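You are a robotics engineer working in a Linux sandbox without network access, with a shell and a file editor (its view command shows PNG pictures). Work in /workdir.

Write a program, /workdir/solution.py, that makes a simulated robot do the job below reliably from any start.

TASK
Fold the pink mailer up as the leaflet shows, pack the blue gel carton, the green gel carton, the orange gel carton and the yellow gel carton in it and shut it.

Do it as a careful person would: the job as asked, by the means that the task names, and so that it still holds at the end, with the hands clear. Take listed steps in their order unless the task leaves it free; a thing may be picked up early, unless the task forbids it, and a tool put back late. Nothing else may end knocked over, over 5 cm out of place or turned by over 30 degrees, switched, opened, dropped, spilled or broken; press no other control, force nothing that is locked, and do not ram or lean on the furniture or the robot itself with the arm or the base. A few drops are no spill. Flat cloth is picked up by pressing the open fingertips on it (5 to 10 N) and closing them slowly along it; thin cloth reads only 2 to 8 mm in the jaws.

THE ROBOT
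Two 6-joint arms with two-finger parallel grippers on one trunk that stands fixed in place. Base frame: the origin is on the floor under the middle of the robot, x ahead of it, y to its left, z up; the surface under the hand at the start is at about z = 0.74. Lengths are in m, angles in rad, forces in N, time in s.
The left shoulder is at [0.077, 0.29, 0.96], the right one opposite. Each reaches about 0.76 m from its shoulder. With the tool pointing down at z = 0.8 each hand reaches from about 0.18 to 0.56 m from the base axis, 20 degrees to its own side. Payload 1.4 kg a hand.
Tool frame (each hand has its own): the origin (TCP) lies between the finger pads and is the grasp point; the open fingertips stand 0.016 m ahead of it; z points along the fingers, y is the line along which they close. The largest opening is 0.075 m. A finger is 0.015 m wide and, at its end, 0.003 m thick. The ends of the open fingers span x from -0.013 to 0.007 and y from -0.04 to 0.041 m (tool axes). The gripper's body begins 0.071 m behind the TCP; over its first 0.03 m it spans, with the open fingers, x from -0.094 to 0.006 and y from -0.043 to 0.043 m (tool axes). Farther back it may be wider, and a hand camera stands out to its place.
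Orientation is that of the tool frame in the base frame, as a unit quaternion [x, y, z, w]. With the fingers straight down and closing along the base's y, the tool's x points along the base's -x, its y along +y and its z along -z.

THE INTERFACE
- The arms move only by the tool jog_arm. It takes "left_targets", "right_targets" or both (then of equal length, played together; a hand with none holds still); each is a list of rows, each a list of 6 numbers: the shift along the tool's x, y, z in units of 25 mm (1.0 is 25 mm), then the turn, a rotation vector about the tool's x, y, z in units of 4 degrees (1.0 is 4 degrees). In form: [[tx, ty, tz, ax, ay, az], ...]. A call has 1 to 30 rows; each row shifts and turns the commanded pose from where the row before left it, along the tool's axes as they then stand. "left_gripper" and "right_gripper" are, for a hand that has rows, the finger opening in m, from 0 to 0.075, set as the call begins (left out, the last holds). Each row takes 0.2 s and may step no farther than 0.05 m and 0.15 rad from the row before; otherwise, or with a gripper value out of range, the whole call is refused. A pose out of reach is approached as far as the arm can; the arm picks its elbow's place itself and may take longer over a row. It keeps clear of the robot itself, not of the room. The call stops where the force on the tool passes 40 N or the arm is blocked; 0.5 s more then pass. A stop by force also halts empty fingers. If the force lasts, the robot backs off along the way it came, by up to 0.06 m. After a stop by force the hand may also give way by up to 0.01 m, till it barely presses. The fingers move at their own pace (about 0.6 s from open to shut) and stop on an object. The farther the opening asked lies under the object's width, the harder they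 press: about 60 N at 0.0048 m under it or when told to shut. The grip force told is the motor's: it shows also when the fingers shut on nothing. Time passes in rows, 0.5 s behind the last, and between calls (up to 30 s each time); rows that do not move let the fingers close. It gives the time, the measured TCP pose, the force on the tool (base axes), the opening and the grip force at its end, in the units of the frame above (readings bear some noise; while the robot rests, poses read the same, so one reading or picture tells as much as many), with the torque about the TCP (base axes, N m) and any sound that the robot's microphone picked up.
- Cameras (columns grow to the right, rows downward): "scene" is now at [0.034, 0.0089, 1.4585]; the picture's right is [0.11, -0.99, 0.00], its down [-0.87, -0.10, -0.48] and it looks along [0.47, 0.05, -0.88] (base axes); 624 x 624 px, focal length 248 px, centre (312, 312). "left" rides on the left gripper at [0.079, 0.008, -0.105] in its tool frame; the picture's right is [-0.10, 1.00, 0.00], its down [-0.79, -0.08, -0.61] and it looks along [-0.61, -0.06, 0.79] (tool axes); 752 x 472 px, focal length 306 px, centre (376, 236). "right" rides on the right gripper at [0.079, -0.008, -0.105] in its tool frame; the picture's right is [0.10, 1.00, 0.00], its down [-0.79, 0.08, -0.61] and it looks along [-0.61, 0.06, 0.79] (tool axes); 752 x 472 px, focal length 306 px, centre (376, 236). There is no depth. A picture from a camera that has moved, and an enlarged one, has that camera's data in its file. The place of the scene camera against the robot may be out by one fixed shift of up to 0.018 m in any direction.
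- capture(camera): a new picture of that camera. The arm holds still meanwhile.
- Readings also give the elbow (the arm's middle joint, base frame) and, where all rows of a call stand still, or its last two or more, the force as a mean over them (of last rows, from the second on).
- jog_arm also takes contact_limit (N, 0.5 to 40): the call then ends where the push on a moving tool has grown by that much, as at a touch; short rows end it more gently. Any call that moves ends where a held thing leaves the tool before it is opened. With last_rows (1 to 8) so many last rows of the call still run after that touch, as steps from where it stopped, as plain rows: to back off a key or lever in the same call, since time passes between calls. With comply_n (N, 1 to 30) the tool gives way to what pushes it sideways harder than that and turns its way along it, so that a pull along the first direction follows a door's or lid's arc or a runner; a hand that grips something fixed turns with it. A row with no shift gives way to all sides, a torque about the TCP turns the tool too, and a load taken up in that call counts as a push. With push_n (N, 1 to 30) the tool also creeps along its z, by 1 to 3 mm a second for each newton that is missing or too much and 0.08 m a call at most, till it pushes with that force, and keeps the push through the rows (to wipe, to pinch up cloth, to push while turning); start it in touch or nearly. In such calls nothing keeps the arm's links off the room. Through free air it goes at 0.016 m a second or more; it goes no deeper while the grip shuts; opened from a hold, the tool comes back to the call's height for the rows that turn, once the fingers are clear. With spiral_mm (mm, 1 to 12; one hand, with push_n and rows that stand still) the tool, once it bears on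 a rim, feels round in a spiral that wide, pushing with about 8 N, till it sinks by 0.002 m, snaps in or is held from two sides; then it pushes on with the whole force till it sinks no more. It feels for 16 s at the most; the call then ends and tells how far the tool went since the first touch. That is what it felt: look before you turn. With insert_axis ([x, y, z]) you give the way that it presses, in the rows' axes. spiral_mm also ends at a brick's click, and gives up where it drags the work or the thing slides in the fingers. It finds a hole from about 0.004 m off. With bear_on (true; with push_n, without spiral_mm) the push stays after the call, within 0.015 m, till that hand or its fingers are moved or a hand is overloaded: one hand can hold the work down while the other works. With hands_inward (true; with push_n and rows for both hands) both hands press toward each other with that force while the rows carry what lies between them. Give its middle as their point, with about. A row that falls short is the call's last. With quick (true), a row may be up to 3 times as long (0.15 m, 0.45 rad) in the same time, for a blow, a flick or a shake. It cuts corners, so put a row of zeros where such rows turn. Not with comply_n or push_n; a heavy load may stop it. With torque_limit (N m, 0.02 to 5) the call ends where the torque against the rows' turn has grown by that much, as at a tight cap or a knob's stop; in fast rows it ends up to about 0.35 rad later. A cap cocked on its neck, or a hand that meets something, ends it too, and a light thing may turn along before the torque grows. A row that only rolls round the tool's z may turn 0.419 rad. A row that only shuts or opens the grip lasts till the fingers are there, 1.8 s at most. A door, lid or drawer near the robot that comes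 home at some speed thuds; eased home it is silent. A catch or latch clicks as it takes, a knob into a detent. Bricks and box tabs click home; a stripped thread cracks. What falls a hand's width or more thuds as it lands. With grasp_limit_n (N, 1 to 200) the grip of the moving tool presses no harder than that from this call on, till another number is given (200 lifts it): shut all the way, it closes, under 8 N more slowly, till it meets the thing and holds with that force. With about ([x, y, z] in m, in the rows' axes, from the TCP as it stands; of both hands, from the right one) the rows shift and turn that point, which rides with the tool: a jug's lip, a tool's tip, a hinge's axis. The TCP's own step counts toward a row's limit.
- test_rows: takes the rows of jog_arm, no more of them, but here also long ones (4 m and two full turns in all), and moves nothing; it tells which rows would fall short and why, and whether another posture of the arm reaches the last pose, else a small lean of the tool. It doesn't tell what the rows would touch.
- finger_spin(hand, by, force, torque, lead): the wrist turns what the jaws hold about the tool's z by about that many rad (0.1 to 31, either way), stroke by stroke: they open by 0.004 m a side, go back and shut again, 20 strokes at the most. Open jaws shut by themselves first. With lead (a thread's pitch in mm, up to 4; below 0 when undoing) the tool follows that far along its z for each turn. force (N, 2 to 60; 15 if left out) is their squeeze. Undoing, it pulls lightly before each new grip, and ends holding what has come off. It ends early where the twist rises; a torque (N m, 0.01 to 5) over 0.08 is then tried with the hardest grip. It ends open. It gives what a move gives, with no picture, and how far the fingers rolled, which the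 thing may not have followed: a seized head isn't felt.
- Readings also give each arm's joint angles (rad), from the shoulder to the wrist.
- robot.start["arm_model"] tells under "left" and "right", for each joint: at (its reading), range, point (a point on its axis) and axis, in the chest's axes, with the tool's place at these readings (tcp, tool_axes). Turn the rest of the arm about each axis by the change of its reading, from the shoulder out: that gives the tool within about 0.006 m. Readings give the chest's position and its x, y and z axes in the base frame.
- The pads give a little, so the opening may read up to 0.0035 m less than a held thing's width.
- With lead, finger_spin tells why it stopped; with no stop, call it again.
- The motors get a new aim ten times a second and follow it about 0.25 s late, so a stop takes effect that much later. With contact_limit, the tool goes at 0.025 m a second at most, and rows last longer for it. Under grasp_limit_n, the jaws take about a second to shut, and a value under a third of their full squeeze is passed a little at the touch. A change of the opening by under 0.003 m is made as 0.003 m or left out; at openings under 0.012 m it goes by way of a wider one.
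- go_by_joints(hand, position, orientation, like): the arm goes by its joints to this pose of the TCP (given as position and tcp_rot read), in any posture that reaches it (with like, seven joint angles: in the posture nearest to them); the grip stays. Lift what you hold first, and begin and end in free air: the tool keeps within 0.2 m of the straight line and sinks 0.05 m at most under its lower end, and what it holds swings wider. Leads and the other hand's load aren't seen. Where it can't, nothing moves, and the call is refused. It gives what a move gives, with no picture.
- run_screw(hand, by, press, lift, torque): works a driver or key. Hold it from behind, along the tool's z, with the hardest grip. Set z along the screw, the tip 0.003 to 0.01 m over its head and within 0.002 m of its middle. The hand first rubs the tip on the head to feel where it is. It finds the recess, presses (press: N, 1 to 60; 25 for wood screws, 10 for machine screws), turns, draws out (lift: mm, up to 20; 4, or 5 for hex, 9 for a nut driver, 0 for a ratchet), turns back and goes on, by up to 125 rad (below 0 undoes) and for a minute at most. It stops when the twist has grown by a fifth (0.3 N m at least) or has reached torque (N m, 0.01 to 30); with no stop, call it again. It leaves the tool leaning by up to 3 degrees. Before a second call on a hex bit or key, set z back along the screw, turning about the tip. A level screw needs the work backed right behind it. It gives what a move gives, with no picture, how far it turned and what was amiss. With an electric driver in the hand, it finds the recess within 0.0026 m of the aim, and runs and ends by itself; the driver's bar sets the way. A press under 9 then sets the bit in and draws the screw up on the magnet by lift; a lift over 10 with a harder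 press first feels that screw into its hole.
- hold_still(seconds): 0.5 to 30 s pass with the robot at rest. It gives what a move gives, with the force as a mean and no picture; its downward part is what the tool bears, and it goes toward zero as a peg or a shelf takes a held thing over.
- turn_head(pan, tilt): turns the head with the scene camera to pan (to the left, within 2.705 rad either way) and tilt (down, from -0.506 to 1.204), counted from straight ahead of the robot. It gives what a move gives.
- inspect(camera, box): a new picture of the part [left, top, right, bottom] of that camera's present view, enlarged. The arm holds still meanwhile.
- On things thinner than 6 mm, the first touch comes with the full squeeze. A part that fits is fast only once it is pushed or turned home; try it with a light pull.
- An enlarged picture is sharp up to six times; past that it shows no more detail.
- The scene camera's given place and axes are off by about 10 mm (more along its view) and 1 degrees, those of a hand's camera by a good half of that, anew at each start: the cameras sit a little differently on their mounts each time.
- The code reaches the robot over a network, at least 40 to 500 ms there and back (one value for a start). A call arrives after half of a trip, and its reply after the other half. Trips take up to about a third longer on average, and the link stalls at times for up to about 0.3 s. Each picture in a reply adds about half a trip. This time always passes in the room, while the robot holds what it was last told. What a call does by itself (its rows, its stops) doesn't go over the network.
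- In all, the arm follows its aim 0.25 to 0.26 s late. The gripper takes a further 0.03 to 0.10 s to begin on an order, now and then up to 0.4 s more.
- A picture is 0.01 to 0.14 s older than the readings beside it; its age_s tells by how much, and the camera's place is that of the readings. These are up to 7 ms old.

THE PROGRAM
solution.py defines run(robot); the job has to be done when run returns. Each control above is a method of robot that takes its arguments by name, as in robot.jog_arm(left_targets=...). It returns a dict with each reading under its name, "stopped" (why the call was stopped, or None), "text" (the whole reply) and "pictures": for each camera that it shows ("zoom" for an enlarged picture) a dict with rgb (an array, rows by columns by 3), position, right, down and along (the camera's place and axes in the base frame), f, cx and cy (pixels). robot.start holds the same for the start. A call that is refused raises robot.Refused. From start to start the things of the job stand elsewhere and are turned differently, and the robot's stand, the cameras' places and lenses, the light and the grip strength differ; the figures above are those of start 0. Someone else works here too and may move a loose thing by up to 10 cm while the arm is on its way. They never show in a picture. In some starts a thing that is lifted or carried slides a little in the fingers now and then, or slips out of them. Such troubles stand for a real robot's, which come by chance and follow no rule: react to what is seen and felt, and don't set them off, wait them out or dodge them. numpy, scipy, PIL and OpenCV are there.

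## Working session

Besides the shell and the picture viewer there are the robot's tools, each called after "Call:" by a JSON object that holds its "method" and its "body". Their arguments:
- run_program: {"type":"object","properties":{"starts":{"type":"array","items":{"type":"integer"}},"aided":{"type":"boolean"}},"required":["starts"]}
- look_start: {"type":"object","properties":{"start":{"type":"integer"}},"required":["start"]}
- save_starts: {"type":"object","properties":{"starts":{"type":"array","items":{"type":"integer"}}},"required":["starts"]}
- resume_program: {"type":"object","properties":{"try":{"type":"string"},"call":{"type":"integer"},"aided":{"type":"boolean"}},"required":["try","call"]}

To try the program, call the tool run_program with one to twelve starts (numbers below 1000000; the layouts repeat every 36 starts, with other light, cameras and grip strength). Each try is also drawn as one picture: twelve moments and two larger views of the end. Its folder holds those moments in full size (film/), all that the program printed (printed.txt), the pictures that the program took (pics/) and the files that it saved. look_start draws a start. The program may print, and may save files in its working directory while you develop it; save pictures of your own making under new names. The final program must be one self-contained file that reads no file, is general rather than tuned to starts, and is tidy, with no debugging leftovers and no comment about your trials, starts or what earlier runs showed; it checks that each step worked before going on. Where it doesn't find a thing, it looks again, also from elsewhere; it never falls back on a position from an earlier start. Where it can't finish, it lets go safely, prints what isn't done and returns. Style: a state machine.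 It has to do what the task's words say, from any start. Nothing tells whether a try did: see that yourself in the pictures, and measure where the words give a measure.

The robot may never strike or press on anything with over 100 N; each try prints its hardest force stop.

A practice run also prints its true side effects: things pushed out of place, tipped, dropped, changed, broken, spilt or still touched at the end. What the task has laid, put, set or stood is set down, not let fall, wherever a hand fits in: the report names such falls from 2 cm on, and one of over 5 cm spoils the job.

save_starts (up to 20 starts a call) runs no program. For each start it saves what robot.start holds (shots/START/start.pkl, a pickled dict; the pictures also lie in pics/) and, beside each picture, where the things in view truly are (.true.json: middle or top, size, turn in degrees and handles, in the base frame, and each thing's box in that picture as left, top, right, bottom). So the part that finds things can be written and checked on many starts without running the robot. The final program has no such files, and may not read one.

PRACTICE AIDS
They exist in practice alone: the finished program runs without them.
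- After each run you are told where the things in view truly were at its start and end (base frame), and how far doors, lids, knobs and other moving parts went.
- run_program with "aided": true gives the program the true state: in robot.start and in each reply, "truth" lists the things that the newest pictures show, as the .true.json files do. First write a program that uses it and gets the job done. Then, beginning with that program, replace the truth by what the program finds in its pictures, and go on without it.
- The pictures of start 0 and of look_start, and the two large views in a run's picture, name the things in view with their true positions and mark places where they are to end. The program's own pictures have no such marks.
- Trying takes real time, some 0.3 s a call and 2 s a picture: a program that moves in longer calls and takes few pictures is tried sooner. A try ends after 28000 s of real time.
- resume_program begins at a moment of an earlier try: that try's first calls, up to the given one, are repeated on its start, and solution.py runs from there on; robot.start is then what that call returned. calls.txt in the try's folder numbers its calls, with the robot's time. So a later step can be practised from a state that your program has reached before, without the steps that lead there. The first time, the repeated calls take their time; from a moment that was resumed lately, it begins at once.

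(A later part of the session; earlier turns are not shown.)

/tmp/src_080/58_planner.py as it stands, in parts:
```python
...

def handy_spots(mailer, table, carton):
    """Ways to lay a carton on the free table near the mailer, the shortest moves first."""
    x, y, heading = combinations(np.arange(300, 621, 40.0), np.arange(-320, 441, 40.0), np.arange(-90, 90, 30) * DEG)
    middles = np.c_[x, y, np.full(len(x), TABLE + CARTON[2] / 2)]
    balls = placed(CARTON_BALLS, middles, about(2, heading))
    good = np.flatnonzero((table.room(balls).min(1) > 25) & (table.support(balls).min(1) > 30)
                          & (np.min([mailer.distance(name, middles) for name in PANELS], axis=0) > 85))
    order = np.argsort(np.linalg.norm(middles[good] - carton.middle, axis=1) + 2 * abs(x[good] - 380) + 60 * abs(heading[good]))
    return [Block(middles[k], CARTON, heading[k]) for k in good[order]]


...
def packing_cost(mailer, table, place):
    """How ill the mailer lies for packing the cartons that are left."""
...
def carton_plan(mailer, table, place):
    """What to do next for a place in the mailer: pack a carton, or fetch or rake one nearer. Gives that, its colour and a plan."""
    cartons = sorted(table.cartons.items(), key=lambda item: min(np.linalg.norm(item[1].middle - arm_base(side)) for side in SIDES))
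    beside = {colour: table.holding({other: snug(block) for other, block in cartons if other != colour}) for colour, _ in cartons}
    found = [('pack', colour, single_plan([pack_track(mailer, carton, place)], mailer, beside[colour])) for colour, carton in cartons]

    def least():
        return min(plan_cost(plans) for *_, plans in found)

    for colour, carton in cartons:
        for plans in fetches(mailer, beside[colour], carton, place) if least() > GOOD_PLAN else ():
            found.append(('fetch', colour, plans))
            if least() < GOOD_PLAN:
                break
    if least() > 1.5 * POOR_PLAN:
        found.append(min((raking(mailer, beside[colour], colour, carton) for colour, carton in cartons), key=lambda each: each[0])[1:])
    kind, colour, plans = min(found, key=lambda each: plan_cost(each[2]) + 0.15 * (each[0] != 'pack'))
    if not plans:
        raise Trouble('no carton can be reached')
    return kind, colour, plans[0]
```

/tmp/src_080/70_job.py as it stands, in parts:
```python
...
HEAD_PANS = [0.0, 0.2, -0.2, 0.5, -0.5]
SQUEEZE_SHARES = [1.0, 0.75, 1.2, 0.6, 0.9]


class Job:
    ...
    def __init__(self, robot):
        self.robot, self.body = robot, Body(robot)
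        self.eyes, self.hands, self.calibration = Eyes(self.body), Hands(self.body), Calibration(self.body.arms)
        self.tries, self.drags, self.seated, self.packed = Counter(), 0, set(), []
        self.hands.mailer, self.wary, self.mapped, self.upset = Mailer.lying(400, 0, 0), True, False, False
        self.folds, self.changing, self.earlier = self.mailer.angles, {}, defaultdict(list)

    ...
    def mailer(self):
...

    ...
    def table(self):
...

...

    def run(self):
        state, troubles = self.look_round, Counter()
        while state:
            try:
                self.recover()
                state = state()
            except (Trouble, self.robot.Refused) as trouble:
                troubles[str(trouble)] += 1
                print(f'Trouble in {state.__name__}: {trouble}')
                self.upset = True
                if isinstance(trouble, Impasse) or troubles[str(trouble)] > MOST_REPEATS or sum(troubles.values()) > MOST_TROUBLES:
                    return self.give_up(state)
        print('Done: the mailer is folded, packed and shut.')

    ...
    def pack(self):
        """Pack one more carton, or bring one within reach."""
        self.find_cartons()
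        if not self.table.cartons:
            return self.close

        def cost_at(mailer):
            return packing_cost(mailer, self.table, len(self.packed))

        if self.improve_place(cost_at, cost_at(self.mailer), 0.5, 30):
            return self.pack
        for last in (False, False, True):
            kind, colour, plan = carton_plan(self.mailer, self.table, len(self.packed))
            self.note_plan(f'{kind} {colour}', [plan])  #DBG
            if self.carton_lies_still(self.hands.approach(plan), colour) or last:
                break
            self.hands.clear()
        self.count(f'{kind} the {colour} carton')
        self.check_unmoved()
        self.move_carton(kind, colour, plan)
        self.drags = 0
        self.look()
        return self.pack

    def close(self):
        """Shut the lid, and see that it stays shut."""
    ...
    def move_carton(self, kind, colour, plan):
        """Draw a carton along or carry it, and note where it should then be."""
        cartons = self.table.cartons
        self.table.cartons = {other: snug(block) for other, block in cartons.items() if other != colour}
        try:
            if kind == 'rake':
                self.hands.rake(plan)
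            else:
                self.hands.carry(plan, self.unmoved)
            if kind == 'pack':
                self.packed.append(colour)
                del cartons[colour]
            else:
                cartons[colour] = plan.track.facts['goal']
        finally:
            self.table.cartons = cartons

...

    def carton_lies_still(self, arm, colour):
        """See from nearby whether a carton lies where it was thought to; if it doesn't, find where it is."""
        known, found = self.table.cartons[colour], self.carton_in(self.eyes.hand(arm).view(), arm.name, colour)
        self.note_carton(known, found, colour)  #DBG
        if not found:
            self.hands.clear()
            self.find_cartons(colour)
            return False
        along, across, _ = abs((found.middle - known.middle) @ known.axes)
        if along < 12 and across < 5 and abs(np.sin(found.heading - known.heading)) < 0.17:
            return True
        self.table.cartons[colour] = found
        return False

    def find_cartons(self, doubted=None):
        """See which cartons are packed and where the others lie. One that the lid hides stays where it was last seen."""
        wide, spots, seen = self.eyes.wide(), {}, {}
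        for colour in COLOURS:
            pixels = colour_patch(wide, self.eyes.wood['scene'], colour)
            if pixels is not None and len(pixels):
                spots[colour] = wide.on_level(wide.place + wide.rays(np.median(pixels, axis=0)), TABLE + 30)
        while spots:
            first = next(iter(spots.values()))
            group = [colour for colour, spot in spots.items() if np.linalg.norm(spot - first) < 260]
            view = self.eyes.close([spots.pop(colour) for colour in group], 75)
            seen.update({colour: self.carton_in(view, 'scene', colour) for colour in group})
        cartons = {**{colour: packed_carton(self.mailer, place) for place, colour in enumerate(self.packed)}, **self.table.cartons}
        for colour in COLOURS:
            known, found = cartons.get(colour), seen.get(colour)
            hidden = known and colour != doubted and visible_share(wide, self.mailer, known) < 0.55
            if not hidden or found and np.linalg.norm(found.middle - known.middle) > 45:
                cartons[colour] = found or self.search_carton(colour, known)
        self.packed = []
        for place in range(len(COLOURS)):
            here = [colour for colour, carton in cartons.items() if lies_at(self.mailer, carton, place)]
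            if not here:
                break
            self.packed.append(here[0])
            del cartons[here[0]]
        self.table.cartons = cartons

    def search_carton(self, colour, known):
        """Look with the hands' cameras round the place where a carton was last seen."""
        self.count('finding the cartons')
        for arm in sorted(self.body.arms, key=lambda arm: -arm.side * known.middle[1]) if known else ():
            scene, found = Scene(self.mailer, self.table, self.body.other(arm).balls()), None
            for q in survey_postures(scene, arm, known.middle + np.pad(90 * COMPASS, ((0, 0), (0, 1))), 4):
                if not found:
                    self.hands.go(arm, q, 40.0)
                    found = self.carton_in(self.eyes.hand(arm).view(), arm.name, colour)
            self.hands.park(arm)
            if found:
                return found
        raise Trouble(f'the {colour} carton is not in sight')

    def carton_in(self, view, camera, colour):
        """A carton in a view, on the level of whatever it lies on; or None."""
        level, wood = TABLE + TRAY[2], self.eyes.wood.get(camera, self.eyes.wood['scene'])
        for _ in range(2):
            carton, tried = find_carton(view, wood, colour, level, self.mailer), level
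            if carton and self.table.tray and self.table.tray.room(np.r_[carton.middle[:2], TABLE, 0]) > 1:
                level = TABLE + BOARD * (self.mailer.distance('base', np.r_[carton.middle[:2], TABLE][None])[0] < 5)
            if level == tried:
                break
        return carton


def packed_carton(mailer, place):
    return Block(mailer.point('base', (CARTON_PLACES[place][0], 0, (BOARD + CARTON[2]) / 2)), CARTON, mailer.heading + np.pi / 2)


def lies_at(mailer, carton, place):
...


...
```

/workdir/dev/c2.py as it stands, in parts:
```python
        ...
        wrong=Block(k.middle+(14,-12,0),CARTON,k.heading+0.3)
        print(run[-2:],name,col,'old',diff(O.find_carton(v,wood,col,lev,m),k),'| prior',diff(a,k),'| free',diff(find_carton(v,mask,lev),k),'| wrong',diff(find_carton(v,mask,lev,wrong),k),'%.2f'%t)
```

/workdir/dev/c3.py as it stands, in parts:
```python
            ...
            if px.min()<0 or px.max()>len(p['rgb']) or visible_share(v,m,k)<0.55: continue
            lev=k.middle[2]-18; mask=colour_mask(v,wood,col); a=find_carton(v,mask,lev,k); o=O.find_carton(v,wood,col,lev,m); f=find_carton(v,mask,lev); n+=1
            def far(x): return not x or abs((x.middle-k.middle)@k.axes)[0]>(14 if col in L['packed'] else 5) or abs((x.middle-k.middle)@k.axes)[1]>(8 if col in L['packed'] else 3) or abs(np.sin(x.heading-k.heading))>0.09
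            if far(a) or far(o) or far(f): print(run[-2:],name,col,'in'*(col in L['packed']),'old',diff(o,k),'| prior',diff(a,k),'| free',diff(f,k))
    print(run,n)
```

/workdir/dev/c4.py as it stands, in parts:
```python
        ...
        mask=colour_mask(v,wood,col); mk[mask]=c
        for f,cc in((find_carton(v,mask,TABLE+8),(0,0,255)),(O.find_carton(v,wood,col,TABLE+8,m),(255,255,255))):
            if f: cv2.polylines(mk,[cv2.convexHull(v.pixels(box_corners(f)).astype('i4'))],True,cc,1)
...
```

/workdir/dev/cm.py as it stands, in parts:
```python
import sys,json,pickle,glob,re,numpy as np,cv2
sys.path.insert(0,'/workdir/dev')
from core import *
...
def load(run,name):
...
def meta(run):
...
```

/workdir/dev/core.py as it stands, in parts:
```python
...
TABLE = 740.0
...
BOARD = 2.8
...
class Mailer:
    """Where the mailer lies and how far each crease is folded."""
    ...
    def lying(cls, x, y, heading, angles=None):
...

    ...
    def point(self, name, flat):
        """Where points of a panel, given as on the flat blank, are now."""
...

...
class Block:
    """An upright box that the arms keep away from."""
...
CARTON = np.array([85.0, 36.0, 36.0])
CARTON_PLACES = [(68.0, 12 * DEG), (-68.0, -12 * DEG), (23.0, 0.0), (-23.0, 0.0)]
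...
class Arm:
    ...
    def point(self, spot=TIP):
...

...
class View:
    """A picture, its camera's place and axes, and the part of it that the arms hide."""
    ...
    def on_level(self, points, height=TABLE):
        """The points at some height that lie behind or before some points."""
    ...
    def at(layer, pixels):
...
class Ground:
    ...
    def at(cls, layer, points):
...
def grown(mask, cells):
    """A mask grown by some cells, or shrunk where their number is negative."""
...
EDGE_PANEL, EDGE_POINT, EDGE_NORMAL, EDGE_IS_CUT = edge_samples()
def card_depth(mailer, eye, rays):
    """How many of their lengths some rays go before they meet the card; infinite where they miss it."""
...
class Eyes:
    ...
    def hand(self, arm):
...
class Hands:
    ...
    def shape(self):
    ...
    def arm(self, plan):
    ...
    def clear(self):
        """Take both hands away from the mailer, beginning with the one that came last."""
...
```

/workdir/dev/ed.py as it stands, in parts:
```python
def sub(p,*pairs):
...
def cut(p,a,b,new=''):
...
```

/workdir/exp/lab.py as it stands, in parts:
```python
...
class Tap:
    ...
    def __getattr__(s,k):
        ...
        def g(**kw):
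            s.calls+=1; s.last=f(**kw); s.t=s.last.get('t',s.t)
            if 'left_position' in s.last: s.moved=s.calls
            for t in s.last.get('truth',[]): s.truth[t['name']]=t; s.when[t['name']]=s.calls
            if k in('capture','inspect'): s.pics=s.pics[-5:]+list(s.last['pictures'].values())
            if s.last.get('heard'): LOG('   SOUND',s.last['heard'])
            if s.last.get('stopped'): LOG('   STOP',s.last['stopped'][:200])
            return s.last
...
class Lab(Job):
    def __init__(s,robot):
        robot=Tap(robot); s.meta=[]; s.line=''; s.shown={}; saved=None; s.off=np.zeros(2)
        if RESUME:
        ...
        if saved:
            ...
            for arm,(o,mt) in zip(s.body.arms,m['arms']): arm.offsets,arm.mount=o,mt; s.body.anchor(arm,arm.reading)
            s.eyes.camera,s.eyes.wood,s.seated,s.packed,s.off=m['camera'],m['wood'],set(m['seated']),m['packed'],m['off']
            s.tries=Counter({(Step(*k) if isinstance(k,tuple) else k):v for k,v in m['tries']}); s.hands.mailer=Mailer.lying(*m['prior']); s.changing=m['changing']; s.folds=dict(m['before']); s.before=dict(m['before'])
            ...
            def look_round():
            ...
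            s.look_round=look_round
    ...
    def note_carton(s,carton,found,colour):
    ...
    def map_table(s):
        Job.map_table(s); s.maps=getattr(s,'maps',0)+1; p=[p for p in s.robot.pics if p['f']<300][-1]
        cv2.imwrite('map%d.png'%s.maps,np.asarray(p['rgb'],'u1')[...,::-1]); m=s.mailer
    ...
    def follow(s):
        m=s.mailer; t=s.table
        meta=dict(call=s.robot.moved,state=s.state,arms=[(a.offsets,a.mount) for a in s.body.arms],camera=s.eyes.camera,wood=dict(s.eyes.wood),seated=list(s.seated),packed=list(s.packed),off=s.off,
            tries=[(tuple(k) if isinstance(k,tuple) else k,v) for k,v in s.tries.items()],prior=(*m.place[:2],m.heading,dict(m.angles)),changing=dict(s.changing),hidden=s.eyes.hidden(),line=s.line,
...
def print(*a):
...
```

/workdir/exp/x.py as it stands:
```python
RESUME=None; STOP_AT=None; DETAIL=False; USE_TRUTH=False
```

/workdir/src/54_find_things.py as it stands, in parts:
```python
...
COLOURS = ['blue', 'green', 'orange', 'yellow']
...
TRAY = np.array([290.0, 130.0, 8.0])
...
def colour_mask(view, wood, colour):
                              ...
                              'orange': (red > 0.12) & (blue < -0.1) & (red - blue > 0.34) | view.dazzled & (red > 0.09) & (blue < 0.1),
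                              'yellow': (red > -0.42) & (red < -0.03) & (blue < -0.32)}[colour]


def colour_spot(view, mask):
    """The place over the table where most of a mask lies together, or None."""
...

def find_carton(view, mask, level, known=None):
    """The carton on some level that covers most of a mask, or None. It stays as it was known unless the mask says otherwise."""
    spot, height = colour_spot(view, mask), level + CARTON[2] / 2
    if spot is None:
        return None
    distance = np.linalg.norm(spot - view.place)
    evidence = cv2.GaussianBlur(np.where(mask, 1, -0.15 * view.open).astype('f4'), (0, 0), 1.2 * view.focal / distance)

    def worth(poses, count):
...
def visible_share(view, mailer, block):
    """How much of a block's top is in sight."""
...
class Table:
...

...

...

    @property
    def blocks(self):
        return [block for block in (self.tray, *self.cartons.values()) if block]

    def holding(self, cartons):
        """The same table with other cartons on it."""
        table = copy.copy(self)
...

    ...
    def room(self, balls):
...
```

```bash
cd /workdir && grep -n "def card_depth" -A16 src/*.py | cut -d- -f3- && cat > /tmp/e.py <<'EOF'
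import sys; sys.path.insert(0,'/workdir/dev')
from ed import *
sub('src/54_find_things.py',
'''def find_carton(view, mask, level, known=None):
    """The carton on some level that covers most of a mask, or None. It stays as it was known unless the mask says otherwise."""
    spot, height = colour_spot(view, mask), level + CARTON[2] / 2
    if spot is None:
        return None
    distance = np.linalg.norm(spot - view.place)
    evidence = cv2.GaussianBlur(np.where(mask, 1, -0.15 * view.open).astype('f4'), (0, 0), 1.2 * view.focal / distance)
''','''def in_sight(view, mailer, height):
    """Where a picture shows what lies at some height, with neither an arm nor the card before it."""
    size = view.open.shape[::-1]
    pixels = (np.dstack(np.indices((100, 100))[::-1]) + 0.5) * size / 100
    rays = view.on_level(view.place + view.rays(pixels.reshape(-1, 2)), height) - view.place
    return view.open * cv2.resize((card_depth(mailer, view.place, rays) > 1).astype('f4').reshape(100, 100), size)


def find_carton(view, mask, level, mailer, known=None):
    """The carton on some level that covers most of a mask, or None. It stays as it was known unless the mask says otherwise."""
    spot, height = colour_spot(view, mask), level + CARTON[2] / 2
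    if spot is None:
        return None
    distance = np.linalg.norm(spot - view.place)
    evidence = np.where(mask, 1, -0.15 * in_sight(view, mailer, height)).astype('f4')
    evidence = cv2.GaussianBlur(evidence, (0, 0), 1.2 * view.focal / distance)
''')
cut('src/70_job.py','    def carton_lies_still','    def search_carton','''    def carton_lies_still(self, arm, colour):
        """See from nearby whether a carton lies where it was thought to; if it doesn't, find where it is."""
        known = self.table.cartons[colour]
        found = self.carton_in(self.eyes.hand(arm).view(), arm.name, colour, known)
        self.note_carton(known, found, colour)  #DBG
        if not found or apart(found, known) > 20 and visible_share(self.eyes.last, self.mailer, known) > WELL_SEEN:
            self.hands.clear()
            self.find_cartons(colour)
            return False
        along, across, _ = abs((found.middle - known.middle) @ known.axes)
        if along < 12 and across < 5 and abs(np.sin(found.heading - known.heading)) < 0.17:
            return True
        self.table.cartons[colour] = found
        return False

    def find_cartons(self, doubted=None):
        """See which cartons are packed and where the others lie. One that the card hides stays where it was last seen."""
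        wide, wood = self.eyes.wide(), self.eyes.wood['scene']
        cartons = {**{colour: packed_carton(self.mailer, place) for colour, place in self.packed.items()}, **self.table.cartons}
        seen = self.cartons_at({colour: carton.middle for colour, carton in cartons.items()}, cartons)
        lost = [colour for colour in COLOURS if colour not in seen or apart(seen[colour], cartons[colour]) > 30]
        seen.update(self.cartons_at({colour: colour_spot(wide, colour_mask(wide, wood, colour)) for colour in lost}, cartons))
        for colour in COLOURS:
            known, found = cartons.get(colour), seen.get(colour)
            if found and visible_share(wide, self.mailer, found) > WELL_SEEN:
                cartons[colour] = found
            elif not known or colour == doubted or colour not in self.packed and visible_share(wide, self.mailer, known) > WELL_SEEN:
                cartons[colour] = found or self.search_carton(colour, known)
        self.packed = {}
        for place in range(len(CARTON_PLACES)):
            self.packed.update([(colour, place) for colour, carton in cartons.items() if lies_at(self.mailer, carton, place)][:1])
        self.table.cartons = {colour: carton for colour, carton in cartons.items() if colour not in self.packed}

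    def cartons_at(self, spots, known):
        """The cartons that enlarged pictures of some spots show, by their colours."""
        spots, seen = {colour: spot for colour, spot in spots.items() if spot is not None}, {}
        while spots:
            first = next(iter(spots.values()))
            group = [colour for colour, spot in spots.items() if np.linalg.norm(spot - first) < 260]
            view = self.eyes.close([spots.pop(colour) for colour in group], 75)
            seen.update({colour: self.carton_in(view, 'scene', colour, known.get(colour)) for colour in group})
        return {colour: carton for colour, carton in seen.items() if carton}

''')
cut('src/70_job.py','    def carton_in','def packed_carton','''    def carton_in(self, view, camera, colour, known=None):
        """A carton in a view, on the level of whatever it lies on; or None."""
        mask, level = colour_mask(view, self.eyes.wood.get(camera, self.eyes.wood['scene']), colour), self.level_under(known)
        carton = find_carton(view, mask, level, self.mailer, known)
        if carton and self.level_under(carton) != level:
            return find_carton(view, mask, self.level_under(carton), self.mailer, known)
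        return carton

    def level_under(self, carton):
        if not (carton and self.table.tray) or self.table.tray.room(np.r_[carton.middle[:2], TABLE, 0]) < 1:
            return TABLE + TRAY[2]
        return TABLE + BOARD * lies_in(self.mailer, carton)


def apart(first, second):
    return np.linalg.norm(first.middle - second.middle)


''')
sub('src/70_job.py',
"SQUEEZE_SHARES = [1.0, 0.75, 1.2, 0.6, 0.9]\n","SQUEEZE_SHARES = [1.0, 0.75, 1.2, 0.6, 0.9]\nWELL_SEEN = 0.55\n",
"Counter(), 0, set(), []","Counter(), 0, set(), {}",
'''    def run(self):
''','''    @property
    def free_place(self):
        return min(set(range(len(CARTON_PLACES))) - set(self.packed.values()))

    def run(self):
''',
"packing_cost(mailer, self.table, len(self.packed))","packing_cost(mailer, self.table, self.free_place)",
"carton_plan(self.mailer, self.table, len(self.packed))","carton_plan(self.mailer, self.table, self.free_place)",
"self.packed.append(colour)","self.packed[colour] = self.free_place",
"except (Trouble, self.robot.Refused) as trouble:","except (Trouble, ValueError, self.robot.Refused) as trouble:",
'''                break
            self.hands.clear()
''','''                break
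            self.hands.clear()
            if not self.table.cartons:
                return self.pack
''')
sub('src/58_planner.py',
'''def handy_spots(''','''def lies_in(mailer, carton):
    return mailer.distance('base', np.r_[carton.middle[:2], TABLE][None])[0] < 5


def handy_spots(''',
'''    found = [('pack', colour''','''    cartons = [(colour, carton) for colour, carton in cartons if lies_in(mailer, carton)] or cartons
    found = [('pack', colour''')
sub('exp/lab.py',"packed=list(s.packed)","packed=dict(s.packed)",
"set(m['seated']),m['packed'],m['off']","set(m['seated']),m['packed'] if isinstance(m['packed'],dict) else {c:k for k,c in enumerate(m['packed'])},m['off']",
"p=[p for p in s.robot.pics if p['f']<300][-1]","p=s.robot.wide",
"            if k in('capture','inspect'): s.pics","            if k=='capture' and kw['camera']=='scene': s.wide=s.last['pictures']['scene']\n            if k in('capture','inspect'): s.pics")
EOF
python3 /tmp/e.py && python3 build.py exp/lab.py exp/x.py && cat dev/g2.py && cat dev/cm.py
```

```text
src/52_find_card.py:24:def card_depth(mailer, eye, rays):
    """How many of their lengths some rays go before they meet the card; infinite where they miss it."""
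    corners, normals = corners_of(mailer) - eye, frames_of(mailer)[1][:, :, 2]
    offsets = (corners[:, 0] * normals).sum(1)[:, None]
    fences = cross(corners[:, :-1], corners[:, 1:]) * np.sign(offsets)[:, :, None]
    inside = (fences.astype('f4') @ rays.T.astype('f4')).min(1) > 0
    return np.where(inside, abs(offsets / (normals @ rays.T + 1e-12)), np.inf).min(0)


def edge_marks(mailer, view, folded, samples=slice(None)):
    """The samples at which an edge should show in a view: their panels, flat points, pixels, outward ways there and kinds.

    On the outline the pink ends. A folded mailer also has rims, where the cut face shows, and steps from pink to pink.
    """
    panels, flat, normals, cut = (part[samples] for part in (EDGE_PANEL, EDGE_POINT, EDGE_NORMAL, EDGE_IS_CUT))
    origins, axes = (part[panels] for part in frames_of(mailer))
    middles, out, face = origins + apply(axes, flat), apply(axes, normals), axes[:, :, 2]
from g0 import *
PARK=np.vstack([arm_balls(PARKED*(s,1,1,1,1,1),s,75) for s in(1,-1)])+(0,0,0,10)
import glob,pickle,os
def world(n,verbose=False):
    fs=sorted(f for k in range(n,400,36) for f in glob.glob('/workdir/runs/*_start%d/map2.pkl'%k)) if isinstance(n,int) else [n]
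    if fs:
        d=pickle.load(open(fs[-1],'rb')); p={**d['pic'],'rgb':cv2.imread(os.path.dirname(fs[-1])+'/'+d['pic']['rgb'])[...,::-1]}
        v=View(p,d['camera'],d['hidden']); v.rgb=p['rgb']; m=Mailer.lying(*d['mailer']); S=Table(); S.cartons={c:Block(a,CARTON,h) for c,(a,h) in d['cartons'].items()}
        cs=list(S.cartons.values()); S.tray=tray_under(cs); S.survey(v,d['wood'],m); return v,m,cs,S.tray,S
    T=things(n); t=T['pink mailer']
    if n in NS: P=pics(n); v=View(P[0],camera_of(P[0]),PARK); z=View(P[1],camera_of(P[1]),PARK); z2=View(P[2],camera_of(P[2]),PARK)
    else: z=z2=v=startview(n)[0]
    m=Mailer.lying(t['centre'][0]*1000,t['centre'][1]*1000,t['yaw']*DEG)
    _,z,_,c=fit_camera(m,z,(20,DEG),(30,20,12,8,5,3,3) if n in NS else (12,8,5,3,3)); v=v.seen_from(z.place,z.axes); z2=z2.seen_from(z.place,z.axes)
    wood=wood_colour([v],m); out=''; cs=[]
    for col in COLOURS:
        tt=T.get(col+' gel carton')
        if not tt: continue
        cs.append(Block(np.array(tt['centre'])*1000,CARTON,tt['yaw']*DEG))
        for vv in (v,z2) if verbose else ():
            r=find_carton(vv,wood,col,TABLE+8,m)
            out+=' none' if not r else ' (%.0f,%.0f,%.0f°;%.1f)'%(*(r[0].middle-cs[-1].middle)[:2],(r[0].heading/DEG-tt['yaw']+90)%180-90,r[1])
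    if verbose: print(n,wood.round(2).tolist(),out)
    S=Table(); S.tray=tray=tray_under(cs); S.cartons=dict(zip(COLOURS,cs)); S.survey(v,wood,m); return v,m,cs,tray,S
if __name__=='__main__':
  ims=[]
  for n in NS:
    v,m,cs,tray,S=world(n); px=v.pixels(Ground.POINTS); bare,top,h=S.dbg
    im=np.dstack([v.at(v.rgb[:,:,k],px) for k in(2,1,0)])
    im[h>0]=im[h>0]*.4+np.c_[0*h[h>0],255-h[h>0]*.8,h[h>0]*.8]*.6
    im[top^grown(top,-1)]=(255,0,0); im[bare^grown(bare,-1)]=(255,255,0); t=Ground.fill([box_corners(tray)])>0; im[t^grown(t,-1)]=(255,0,255)
    ims.append(im[25:265,45:405][::-1,::-1].clip(0,255).astype('u1'))
  cv2.imwrite('/workdir/pics/a.png',np.vstack([np.hstack(ims[i:i+5]) for i in(0,5)]))
import sys,json,pickle,glob,re,numpy as np,cv2
sys.path.insert(0,'/workdir/dev')
from core import *
import core
def load(run,name):
    p=json.load(open(f'/workdir/runs/{run}/pics/{name}.json')); p['rgb']=cv2.imread(f'/workdir/runs/{run}/pics/{name}.png')[...,::-1].copy()
    for k in('position','right','down','along'): p[k]=np.array(p[k])
    return p
def meta(run):
    class U(pickle.Unpickler):
        def find_class(s,m,n): return getattr(core,n) if m in('solution','__main__') else super().find_class(m,n)
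    return U(open(f'/workdir/runs/{run}/meta.pkl','rb')).load()
def show(run,name,w=500):
    p=load(run,name); M=meta(run)['looks'][-1]; cam=name.split('_')[1]; cam=cam if cam in('left','right') else 'scene'
    v=View(p,camera_of(p)); out=p['rgb'][...,::-1].copy(); o=(out*0.35).astype('u1')
    for c,col in zip(COLOURS,((255,0,0),(0,255,0),(0,120,255),(0,255,255))): o[colour_mask(v,M['wood'][cam],c)]=col
    h=int(w*out.shape[0]/out.shape[1])
    return np.vstack([cv2.resize(x,(w,h),interpolation=cv2.INTER_AREA) for x in(out,o)])
if __name__=='__main__':
    ims=[show(*a.split(':')) for a in sys.argv[1:]]; H=max(i.shape[0] for i in ims)
    ims=[np.pad(i,((0,H-i.shape[0]),(0,0),(0,0))) for i in ims]; ims+=[ims[0]*0]*(-len(ims)%3)
    cv2.imwrite('/tmp/a.png',np.vstack([np.hstack(ims[k:k+3]) for k in range(0,len(ims),3)]))
```

```bash
cd /workdir/dev && export OMP_NUM_THREADS=1 && sed -i 's/find_carton(v,mask,lev,k)/find_carton(v,mask,lev,m,k)/g; s/find_carton(v,mask,lev)/find_carton(v,mask,lev,m)/g; s/find_carton(v,mask,lev,wrong)/find_carton(v,mask,lev,m,wrong)/g; s/find_carton(v,mask,TABLE+8)/find_carton(v,mask,TABLE+8,m)/' c2.py c3.py c4.py && sed -i 's/if far(a) or far(o) or far(f)/if far(a) or far(f)/' c3.py && (python3 c3.py 080_start36 080_start38 080_start39 080_start40 > /tmp/o1 & python3 c3.py 080_start45 080_start48 080_start56 080_start41 > /tmp/o2; wait; cat /tmp/o1 /tmp/o2); ls /workdir/runs | tail -12 | tr '\n' ' '
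```

```text
36 1421_zoom yellow  old  -2  -4   1 | prior  -3  -4   2 | free  -3  -4   1
36 1493_zoom yellow  old   6   2  -1 | prior   6   1   1 | free   6   1   1
080_start36 26
38 1321_zoom orange  old None | prior   3   3  -1 | free   3   3  -1
38 1371_zoom orange  old  23 -17  89 | prior   2   4   1 | free  24 -16 -83
38 1371_zoom yellow in old -43 -25  85 | prior  -5  -2  -0 | free -21  -2  -2
38 1415_zoom yellow  old  73 -86 -69 | prior  66 -85 -85 | free  66 -85 -85
38 1415_zoom orange  old  39  46  43 | prior -12   7   1 | free -33   7   1
38 1418_zoom yellow  old  73 -85 -69 | prior  67 -85 -82 | free  67 -85 -82
38 1418_zoom orange  old -33  10   2 | prior  -7   7   1 | free  36   8  -1
38 1438_zoom yellow  old  44 -12   0 | prior  40 -12   0 | free  40 -12   1
38 1438_zoom orange  old  40   6 -41 | prior  41  15 -33 | free  41  15 -33
38 1438_zoom blue in old  -9  -9   0 | prior  -7 -10   1 | free  -7 -11   1
38 1481_zoom yellow  old  87 -86 -23 | prior  86 -83 -30 | free  86 -83 -30
38 1481_zoom blue in old -12 -14  -0 | prior -12 -12  -1 | free -12 -12  -0
38 1481_zoom green in old -16  -6   4 | prior  -5   2   5 | free -14  -5   4
38 1481_zoom orange in old -22   7  -1 | prior -10   5   0 | free -21   6  -1
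38 1484_zoom yellow  old 145 -129 -25 | prior 102 -142  85 | free 100 -142  85
38 1484_zoom blue in old -14 -13  -2 | prior -12 -12  -1 | free -12 -12  -0
38 1484_zoom green in old -21   8  39 | prior -14  40  -3 | free -14  40  -3
38 1484_zoom orange in old None | prior None | free None
38 1520_zoom orange  old   5 -11  16 | prior  23  25 -13 | free  87   7 -22
38 1520_zoom yellow  old  -0  -0   0 | prior  -1  -1  -4 | free  -1  -2  -6
38 1520_zoom blue in old -13 -12  -0 | prior -11 -11  -1 | free -11 -11  -0
38 1520_zoom green in old -16  -6   5 | prior -14  -4   3 | free -14  -4   3
38 1523_zoom orange  old  -1   1  -0 | prior  23  25 -12 | free  87   6 -22
38 1523_zoom yellow  old   4  -3  -5 | prior   4  -1  -2 | free   2  -3  -8
38 1523_zoom blue in old -12 -12  -0 | prior  -0 -11  -1 | free -11 -11  -0
38 1523_zoom green in old -16  -6   5 | prior -14  -4   3 | free -14  -4   3
38 1543_zoom orange  old -14  18   6 | prior  67   8 -30 | free  67   8 -30
38 1543_zoom yellow  old  17   1   8 | prior   5  -2  -3 | free  22  -4  -3
38 1543_zoom blue in old -13 -13  -0 | prior -11 -13   1 | free -11 -13  -0
38 1543_zoom green in old -16  -7   4 | prior  -4  -4   4 | free -15  -5   3
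38 1546_zoom orange  old  -7   8  13 | prior  67   8 -29 | free  72   5 -30
38 1546_zoom yellow  old  19   2   7 | prior   5  -3  -3 | free  21  -4  -3
38 1546_zoom blue in old -13 -13  -0 | prior -12 -13   1 | free -12 -13  -0
38 1546_zoom green in old -16  -6   4 | prior  -9  -5   4 | free -15  -5   3
38 1566_zoom orange  old  46  -3 -32 | prior  47   8 -25 | free  48   8 -25
38 1566_zoom yellow  old  39 -10   7 | prior  39 -11   3 | free  40 -11   2
38 1566_zoom blue in old -13 -14   0 | prior -12 -15   0 | free -12 -15   0
38 1566_zoom green in old -17  -6   2 | prior -10  -6   3 | free -15  -6   3
38 1577_zoom blue in old -13 -13  -1 | prior -12 -15  -0 | free -11 -15   0
38 1577_zoom green in old -16  -7   4 | prior  -4  -6   2 | free -15  -7   3
38 1577_zoom orange in old -20  -1   8 | prior  -5   4   0 | free -16   4   0
38 1588_zoom blue in old -13 -14   0 | prior -12 -15   0 | free -11 -15   0
38 1588_zoom green in old -17  -6   2 | prior  -4  -6   2 | free -15  -7   3
38 1588_zoom orange in old -20  -1   8 | prior  -5   4   0 | free -16   4   0
38 1599_zoom blue in old -13 -13  -1 | prior -12 -15  -0 | free -12 -15   0
38 1599_zoom green in old -17  -6   2 | prior  -4  -6   2 | free -15  -7   3
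38 1599_zoom orange in old -22   4   1 | prior  -5   4   0 | free -16   4   0
38 1610_zoom blue in old -13 -14   0 | prior -12 -15  -0 | free -12 -15   0
38 1610_zoom green in old -16  -6   2 | prior  -4  -6   2 | free -15  -7   3
38 1610_zoom orange in old -20  -1   8 | prior  -5   4   0 | free -16   4   1
080_start38 73
39 1221_zoom yellow in old  27   2   1 | prior  10  -1   1 | free  26  -0   0
39 1237_zoom orange  old  -7 -18   5 | prior  -6 -17   4 | free  -5 -17   4
39 1260_zoom orange  old  -1  -9  17 | prior   1  -8  16 | free   1  -8  17
39 1306_zoom orange  old -25   7  78 | prior -26   0  77 | free -26   0  77
39 1306_zoom yellow  old -28  -1 -17 | prior -12  -4 -17 | free -12  -4 -18
39 1351_zoom orange  old  56  38  54 | prior  56  36  54 | free  56  36  54
39 1351_zoom blue in old  -5 -12   2 | prior  -4 -11   1 | free  -4 -11   2
39 1351_zoom green in old  -6   7  -1 | prior  -4   8  -2 | free  -5   9  -2
080_start39 35
40 1122_zoom green  old  10  -2  -9 | prior   9   0  -8 | free   9  -0  -9
40 1153_zoom green  old   0   7   0 | prior  -0   7   0 | free  -0   7  -0
40 1284_zoom orange  old  -8 -17  -5 | prior  -9 -17  -4 | free  -9 -18  -4
40 1314_zoom orange  old   2   6   0 | prior   2   7   0 | free   2   7   0
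40 1315_zoom yellow  old  -6 -20  23 | prior  -6 -19  23 | free  -6 -19  24
40 1391_zoom blue in old None | prior None | free None
40 1391_zoom orange in old -21   3  -0 | prior  -5   4  -2 | free -21   4  -2
080_start40 55
45 1124_zoom green  old -10  -1  -0 | prior -10  -1  -1 | free -10  -1  -0
080_start45 35
48 1165_zoom green  old  -5   2  -0 | prior  -5   2   0 | free  -5   2  -0
48 1260_zoom orange in old  16   1   3 | prior   1  -2   1 | free  17  -1   1
080_start48 31
56 1165_zoom orange  old  -5 -22 -37 | prior  -3 -22 -38 | free  -4 -22 -38
56 1256_zoom green  old   1   4   0 | prior   1   4  -1 | free   1   4  -0
56 1298_zoom blue  old  13   8 -15 | prior  14   9 -16 | free  14   9 -16
56 1310_zoom blue  old  16   9 -15 | prior  16   9 -16 | free  16   9 -16
56 1322_zoom blue  old -14  -9 -15 | prior -15  -9 -16 | free -15 -10 -16
56 1334_zoom blue  old -15  -9 -15 | prior -15  -9 -16 | free -15 -10 -16
56 1346_zoom blue  old  12   9 -15 | prior  13   8 -16 | free  13   9 -16
56 1358_zoom blue  old  12   9 -14 | prior  13   9 -15 | free  13   9 -16
56 1370_zoom blue  old  14   9 -15 | prior  14   9 -16 | free  14   9 -16
56 1382_zoom blue  old -15  -8 -15 | prior -15  -9 -16 | free -16  -9 -16
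080_start56 63
080_start41 0
079_start33 079_start6 080_start36 080_start37 080_start38 080_start39 080_start40 080_start41 080_start45 080_start48 080_start53 080_start56 
```

```bash
cd /workdir/dev && export OMP_NUM_THREADS=1 && python3 c4.py 080_start38:1371_zoom 080_start38:1543_zoom 080_start39:1351_zoom 080_start40:1391_zoom
```

```text
(no output)
```

View /tmp/a.png

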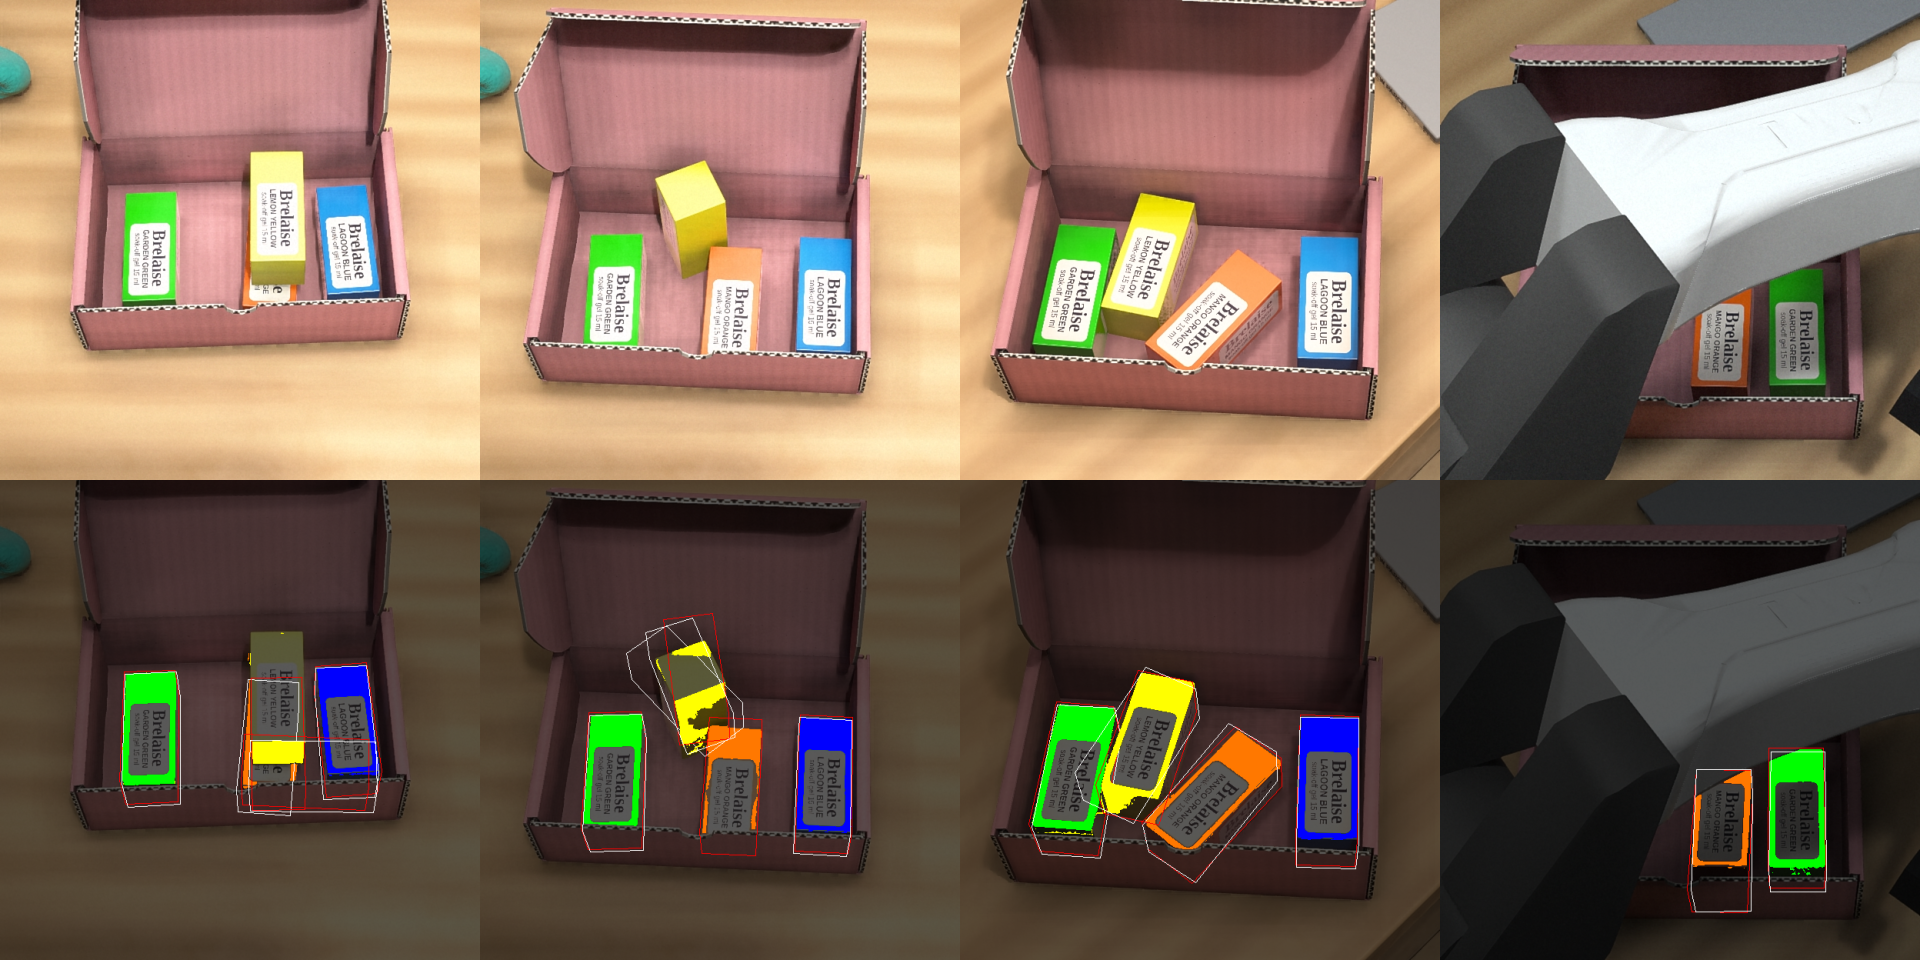

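```bash
cd /workdir/dev && export OMP_NUM_THREADS=1 && cat > /tmp/v.py <<'EOF'
import sys; sys.path.insert(0,'/workdir/dev')
from c2 import *
np.set_printoptions(precision=2)
run='080_start38'; M=meta(run); L=M['looks'][-1]; print(L['wood'])
p=load(run,'1371_zoom'); v=View(p,L['camera']); w=L['wood']['scene']; k=len(p['rgb'])/480
for x,y in((275,165),(278,272),(200,430),(30,250),(440,100),(240,400),(420,420),(150,200),(345,195)):
    i,j=int(y*k),int(x*k); print((x,y),p['rgb'][i,j],round(float(v.red[i,j]-w[0]),2),round(float(v.blue[i,j]-w[1]),2),round(float(v.light[i,j]),2))
# statistics over all runs: yellow top faces and wood
import glob
for run in sorted(os.path.basename(r) for r in glob.glob('/workdir/runs/0[78]*_start*') if os.path.exists(r+'/map2.pkl')):
    d=pickle.load(open(f'/workdir/runs/{run}/map2.pkl','rb')); p={**d['pic'],'rgb':cv2.imread(f'/workdir/runs/{run}/'+d['pic']['rgb'])[...,::-1]}
    v=View(p,d['camera'],d['hidden']); w=d['wood']; m=Mailer.lying(*d['mailer'])
    ring=m.point('base',(EDGE_POINT+30*EDGE_NORMAL)[EDGE_IS_CUT]); px=v.pixels(ring); r,b=v.at(v.red,px)-w[0],v.at(v.blue,px)-w[1]
    out=[]
    for c in('yellow','orange'):
        k=Block(d['cartons'][c][0],CARTON,d['cartons'][c][1]); pts=k.middle+np.array([(x,y,18) for x in(-32,32) for y in(-6,0,6)])@k.axes.T; px=v.pixels(pts)
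        rr,bb=v.at(v.red,px)-w[0],v.at(v.blue,px)-w[1]; e=np.argmin(bb.reshape(2,3).mean(1)); out+=[rr.reshape(2,3)[e].mean(),bb.reshape(2,3)[e].mean(),v.at(v.light,px).mean()]
    print(run,w,'wood r',np.percentile(r,[5,95]),'b',np.percentile(b,[5,95]),'yellow',np.array(out[:3]),'orange',np.array(out[3:]))
EOF
python3 /tmp/v.py
```

```text
{'scene': array([ 0.17, -0.28]), 'left': array([ 0.2 , -0.28]), 'right': array([ 0.23, -0.3 ])}
(275, 165) [251 249 156] -0.17 -0.15 5.43
(278, 272) [164 153  63] -0.1 -0.52 4.85
(200, 430) [248 208 158] -0.01 0.02 5.36
(30, 250) [237 192 141] 0.03 -0.01 5.28
(440, 100) [249 209 154] -0.0 -0.01 5.35
(240, 400) [239 197 146] 0.01 0.01 5.32
(420, 420) [250 220 172] -0.05 0.05 5.41
(150, 200) [ 61 238  30] -1.41 -1.5 4.51
(345, 195) [ 55 165 241] -1.13 0.64 4.97
079_start12 [ 0.22 -0.3 ] wood r [-0.16  0.05] b [-0.07  0.29] yellow [-0.23 -1.01  5.31] orange [ 0.24 -0.44  5.26]
079_start17 [ 0.21 -0.23] wood r [-0.17  0.1 ] b [-0.05  0.29] yellow [-0.19 -1.23  5.22] orange [ 0.41 -0.55  5.14]
079_start19 [ 0.14 -0.25] wood r [-0.14  0.03] b [-0.03  0.29] yellow [-0.14 -0.29  5.44] orange [ 0.22 -0.25  5.31]
079_start22 [ 0.18 -0.24] wood r [-0.15  0.05] b [-0.03  0.29] yellow [-0.17 -0.77  5.35] orange [ 0.27 -0.38  5.26]
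079_start25 [ 0.21 -0.24] wood r [-0.16  0.08] b [-0.06  0.27] yellow [-0.19 -0.89  5.33] orange [ 0.33 -0.44  5.22]
079_start28 [ 0.19 -0.26] wood r [-0.18  0.1 ] b [-0.05  0.3 ] yellow [-0.19 -1.43  5.17] orange [ 0.41 -0.55  5.16]
079_start3 [ 0.18 -0.29] wood r [-0.04  0.05] b [-0.05  0.28] yellow [-0.16 -0.61  5.36] orange [ 0.24 -0.23  5.3 ]
079_start30 [ 0.19 -0.31] wood r [-0.17  0.07] b [-0.03  0.3 ] yellow [-0.19 -0.52  5.3 ] orange [ 0.25 -0.28  5.2 ]
079_start32 [ 0.22 -0.32] wood r [-0.17  0.08] b [-0.05  0.3 ] yellow [-0.19 -1.31  5.16] orange [ 0.36 -0.47  5.12]
079_start33 [ 0.16 -0.26] wood r [-0.17  0.1 ] b [-0.04  0.3 ] yellow [-0.17 -1.02  5.32] orange [ 0.37 -0.52  5.22]
079_start6 [ 0.22 -0.33] wood r [-0.15  0.07] b [-0.05  0.29] yellow [-0.21 -0.73  5.34] orange [ 0.25 -0.25  5.26]
080_start36 [ 0.15 -0.24] wood r [-0.17  0.07] b [-0.03  0.29] yellow [-0.17 -0.76  5.27] orange [ 0.31 -0.39  5.18]
080_start38 [ 0.17 -0.28] wood r [-0.12  0.04] b [-0.03  0.29] yellow [-0.16 -0.73  5.36] orange [ 0.28 -0.27  5.3 ]
080_start39 [ 0.2  -0.29] wood r [-0.05  0.05] b [-0.05  0.28] yellow [-0.2  -0.68  5.37] orange [ 0.22 -0.25  5.31]
080_start40 [ 0.16 -0.26] wood r [-0.18  0.09] b [-0.05  0.3 ] yellow [-0.2  -1.37  5.2 ] orange [ 0.41 -0.51  5.18]
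080_start41 [ 0.18 -0.31] wood r [-0.15  0.05] b [-0.03  0.29] yellow [-0.17 -0.45  5.37] orange [ 0.23 -0.21  5.27]
080_start45 [ 0.18 -0.27] wood r [-0.17  0.08] b [-0.04  0.3 ] yellow [-0.17 -0.54  5.41] orange [ 0.24 -0.26  5.32]
080_start48 [ 0.2 -0.3] wood r [-0.17  0.07] b [-0.07  0.29] yellow [-0.19 -0.87  5.31] orange [ 0.29 -0.37  5.24]
080_start56 [ 0.18 -0.23] wood r [-0.18  0.09] b [-0.04  0.3 ] yellow [-0.18 -1.08  5.31] orange [ 0.4  -0.53  5.2 ]
```

```bash
cd /workdir && python3 - <<'EOF'
import sys; sys.path.insert(0,'/workdir/dev')
from ed import *
sub('src/54_find_things.py',"""(red > -0.42) & (red < -0.03) & (blue < -0.32)}[colour]""","""(red > -0.42) & (red < -0.03) & ((blue < -0.32) | view.dazzled & (blue + 1.6 * red < -0.3))}[colour]""")
EOF
python3 build.py exp/lab.py exp/x.py; cd dev; export OMP_NUM_THREADS=1; cat > c5.py <<'EOF'
# first finding of the cartons (no prior) in stored wide pictures, and stray colour
from c2 import *
for run in sorted(os.path.basename(r) for r in glob.glob('/workdir/runs/0[6789]*_start*') if os.path.exists(r+'/map2.pkl')):
    d=pickle.load(open(f'/workdir/runs/{run}/map2.pkl','rb')); p={**d['pic'],'rgb':cv2.imread(f'/workdir/runs/{run}/'+d['pic']['rgb'])[...,::-1]}
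    v=View(p,d['camera'],d['hidden']); w=d['wood']; m=Mailer.lying(*d['mailer']); out=''
    for c in COLOURS:
        k=Block(d['cartons'][c][0],CARTON,d['cartons'][c][1]); mask=colour_mask(v,w,c); s=colour_spot(v,mask)
        pl=v.on_level(v.place+v.rays(np.argwhere(grown(mask,-1))[:,::-1].astype(float)),TABLE+30); near=np.linalg.norm(pl-k.middle,axis=1)<70
        out+=' %s %s n%d/%d'%(c[0],'None' if s is None else '%.0f'%np.linalg.norm((s-k.middle)[:2]),near.sum(),(~near).sum())
    print(run,out)
EOF
python3 c5.py; python3 c4.py 080_start38:1371_zoom 080_start38:1543_zoom 080_start45:1124_zoom 080_start56:1298_zoom
```

```text
079_start12  b 30 n107/0 g 29 n116/0 o 32 n76/0 y 31 n115/0
079_start17  b 43 n77/0 g 43 n91/0 o 46 n68/0 y 44 n107/0
079_start19  b 27 n82/0 g 29 n120/0 o 34 n69/0 y 41 n54/0
079_start22  b 43 n40/0 g 42 n54/12 o 40 n29/0 y 41 n61/0
079_start25  b 39 n52/0 g 39 n75/0 o 43 n42/0 y 41 n85/0
079_start28  b 34 n71/0 g 35 n88/0 o 35 n53/0 y 37 n79/0
079_start3  b 35 n69/0 g 40 n86/0 o 41 n40/0 y 36 n89/0
079_start30  b 33 n48/0 g 30 n79/0 o 34 n28/0 y 32 n43/0
079_start32  b 29 n112/0 g 29 n111/0 o 31 n72/0 y 30 n92/0
079_start33  b 35 n106/0 g 32 n128/0 o 38 n85/0 y 38 n143/0
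079_start6  b 39 n68/0 g 42 n77/0 o 44 n38/0 y 40 n89/0
080_start36  b 31 n93/0 g 28 n111/0 o 34 n72/0 y 31 n86/0
080_start38  b 35 n48/0 g 35 n68/0 o 38 n49/0 y 35 n100/0
080_start39  b 38 n73/0 g 40 n99/0 o 39 n48/0 y 39 n105/0
080_start40  b 40 n54/0 g 44 n64/0 o 44 n39/0 y 42 n68/0
080_start41  b 30 n105/0 g 30 n113/0 o 38 n62/0 y 34 n77/0
080_start45  b 41 n35/0 g 38 n52/0 o 39 n16/0 y 37 n48/0
080_start48  b 31 n113/0 g 29 n128/0 o 30 n77/0 y 31 n114/0
080_start56  b 34 n37/0 g 36 n60/13 o 37 n30/0 y 37 n68/0
```

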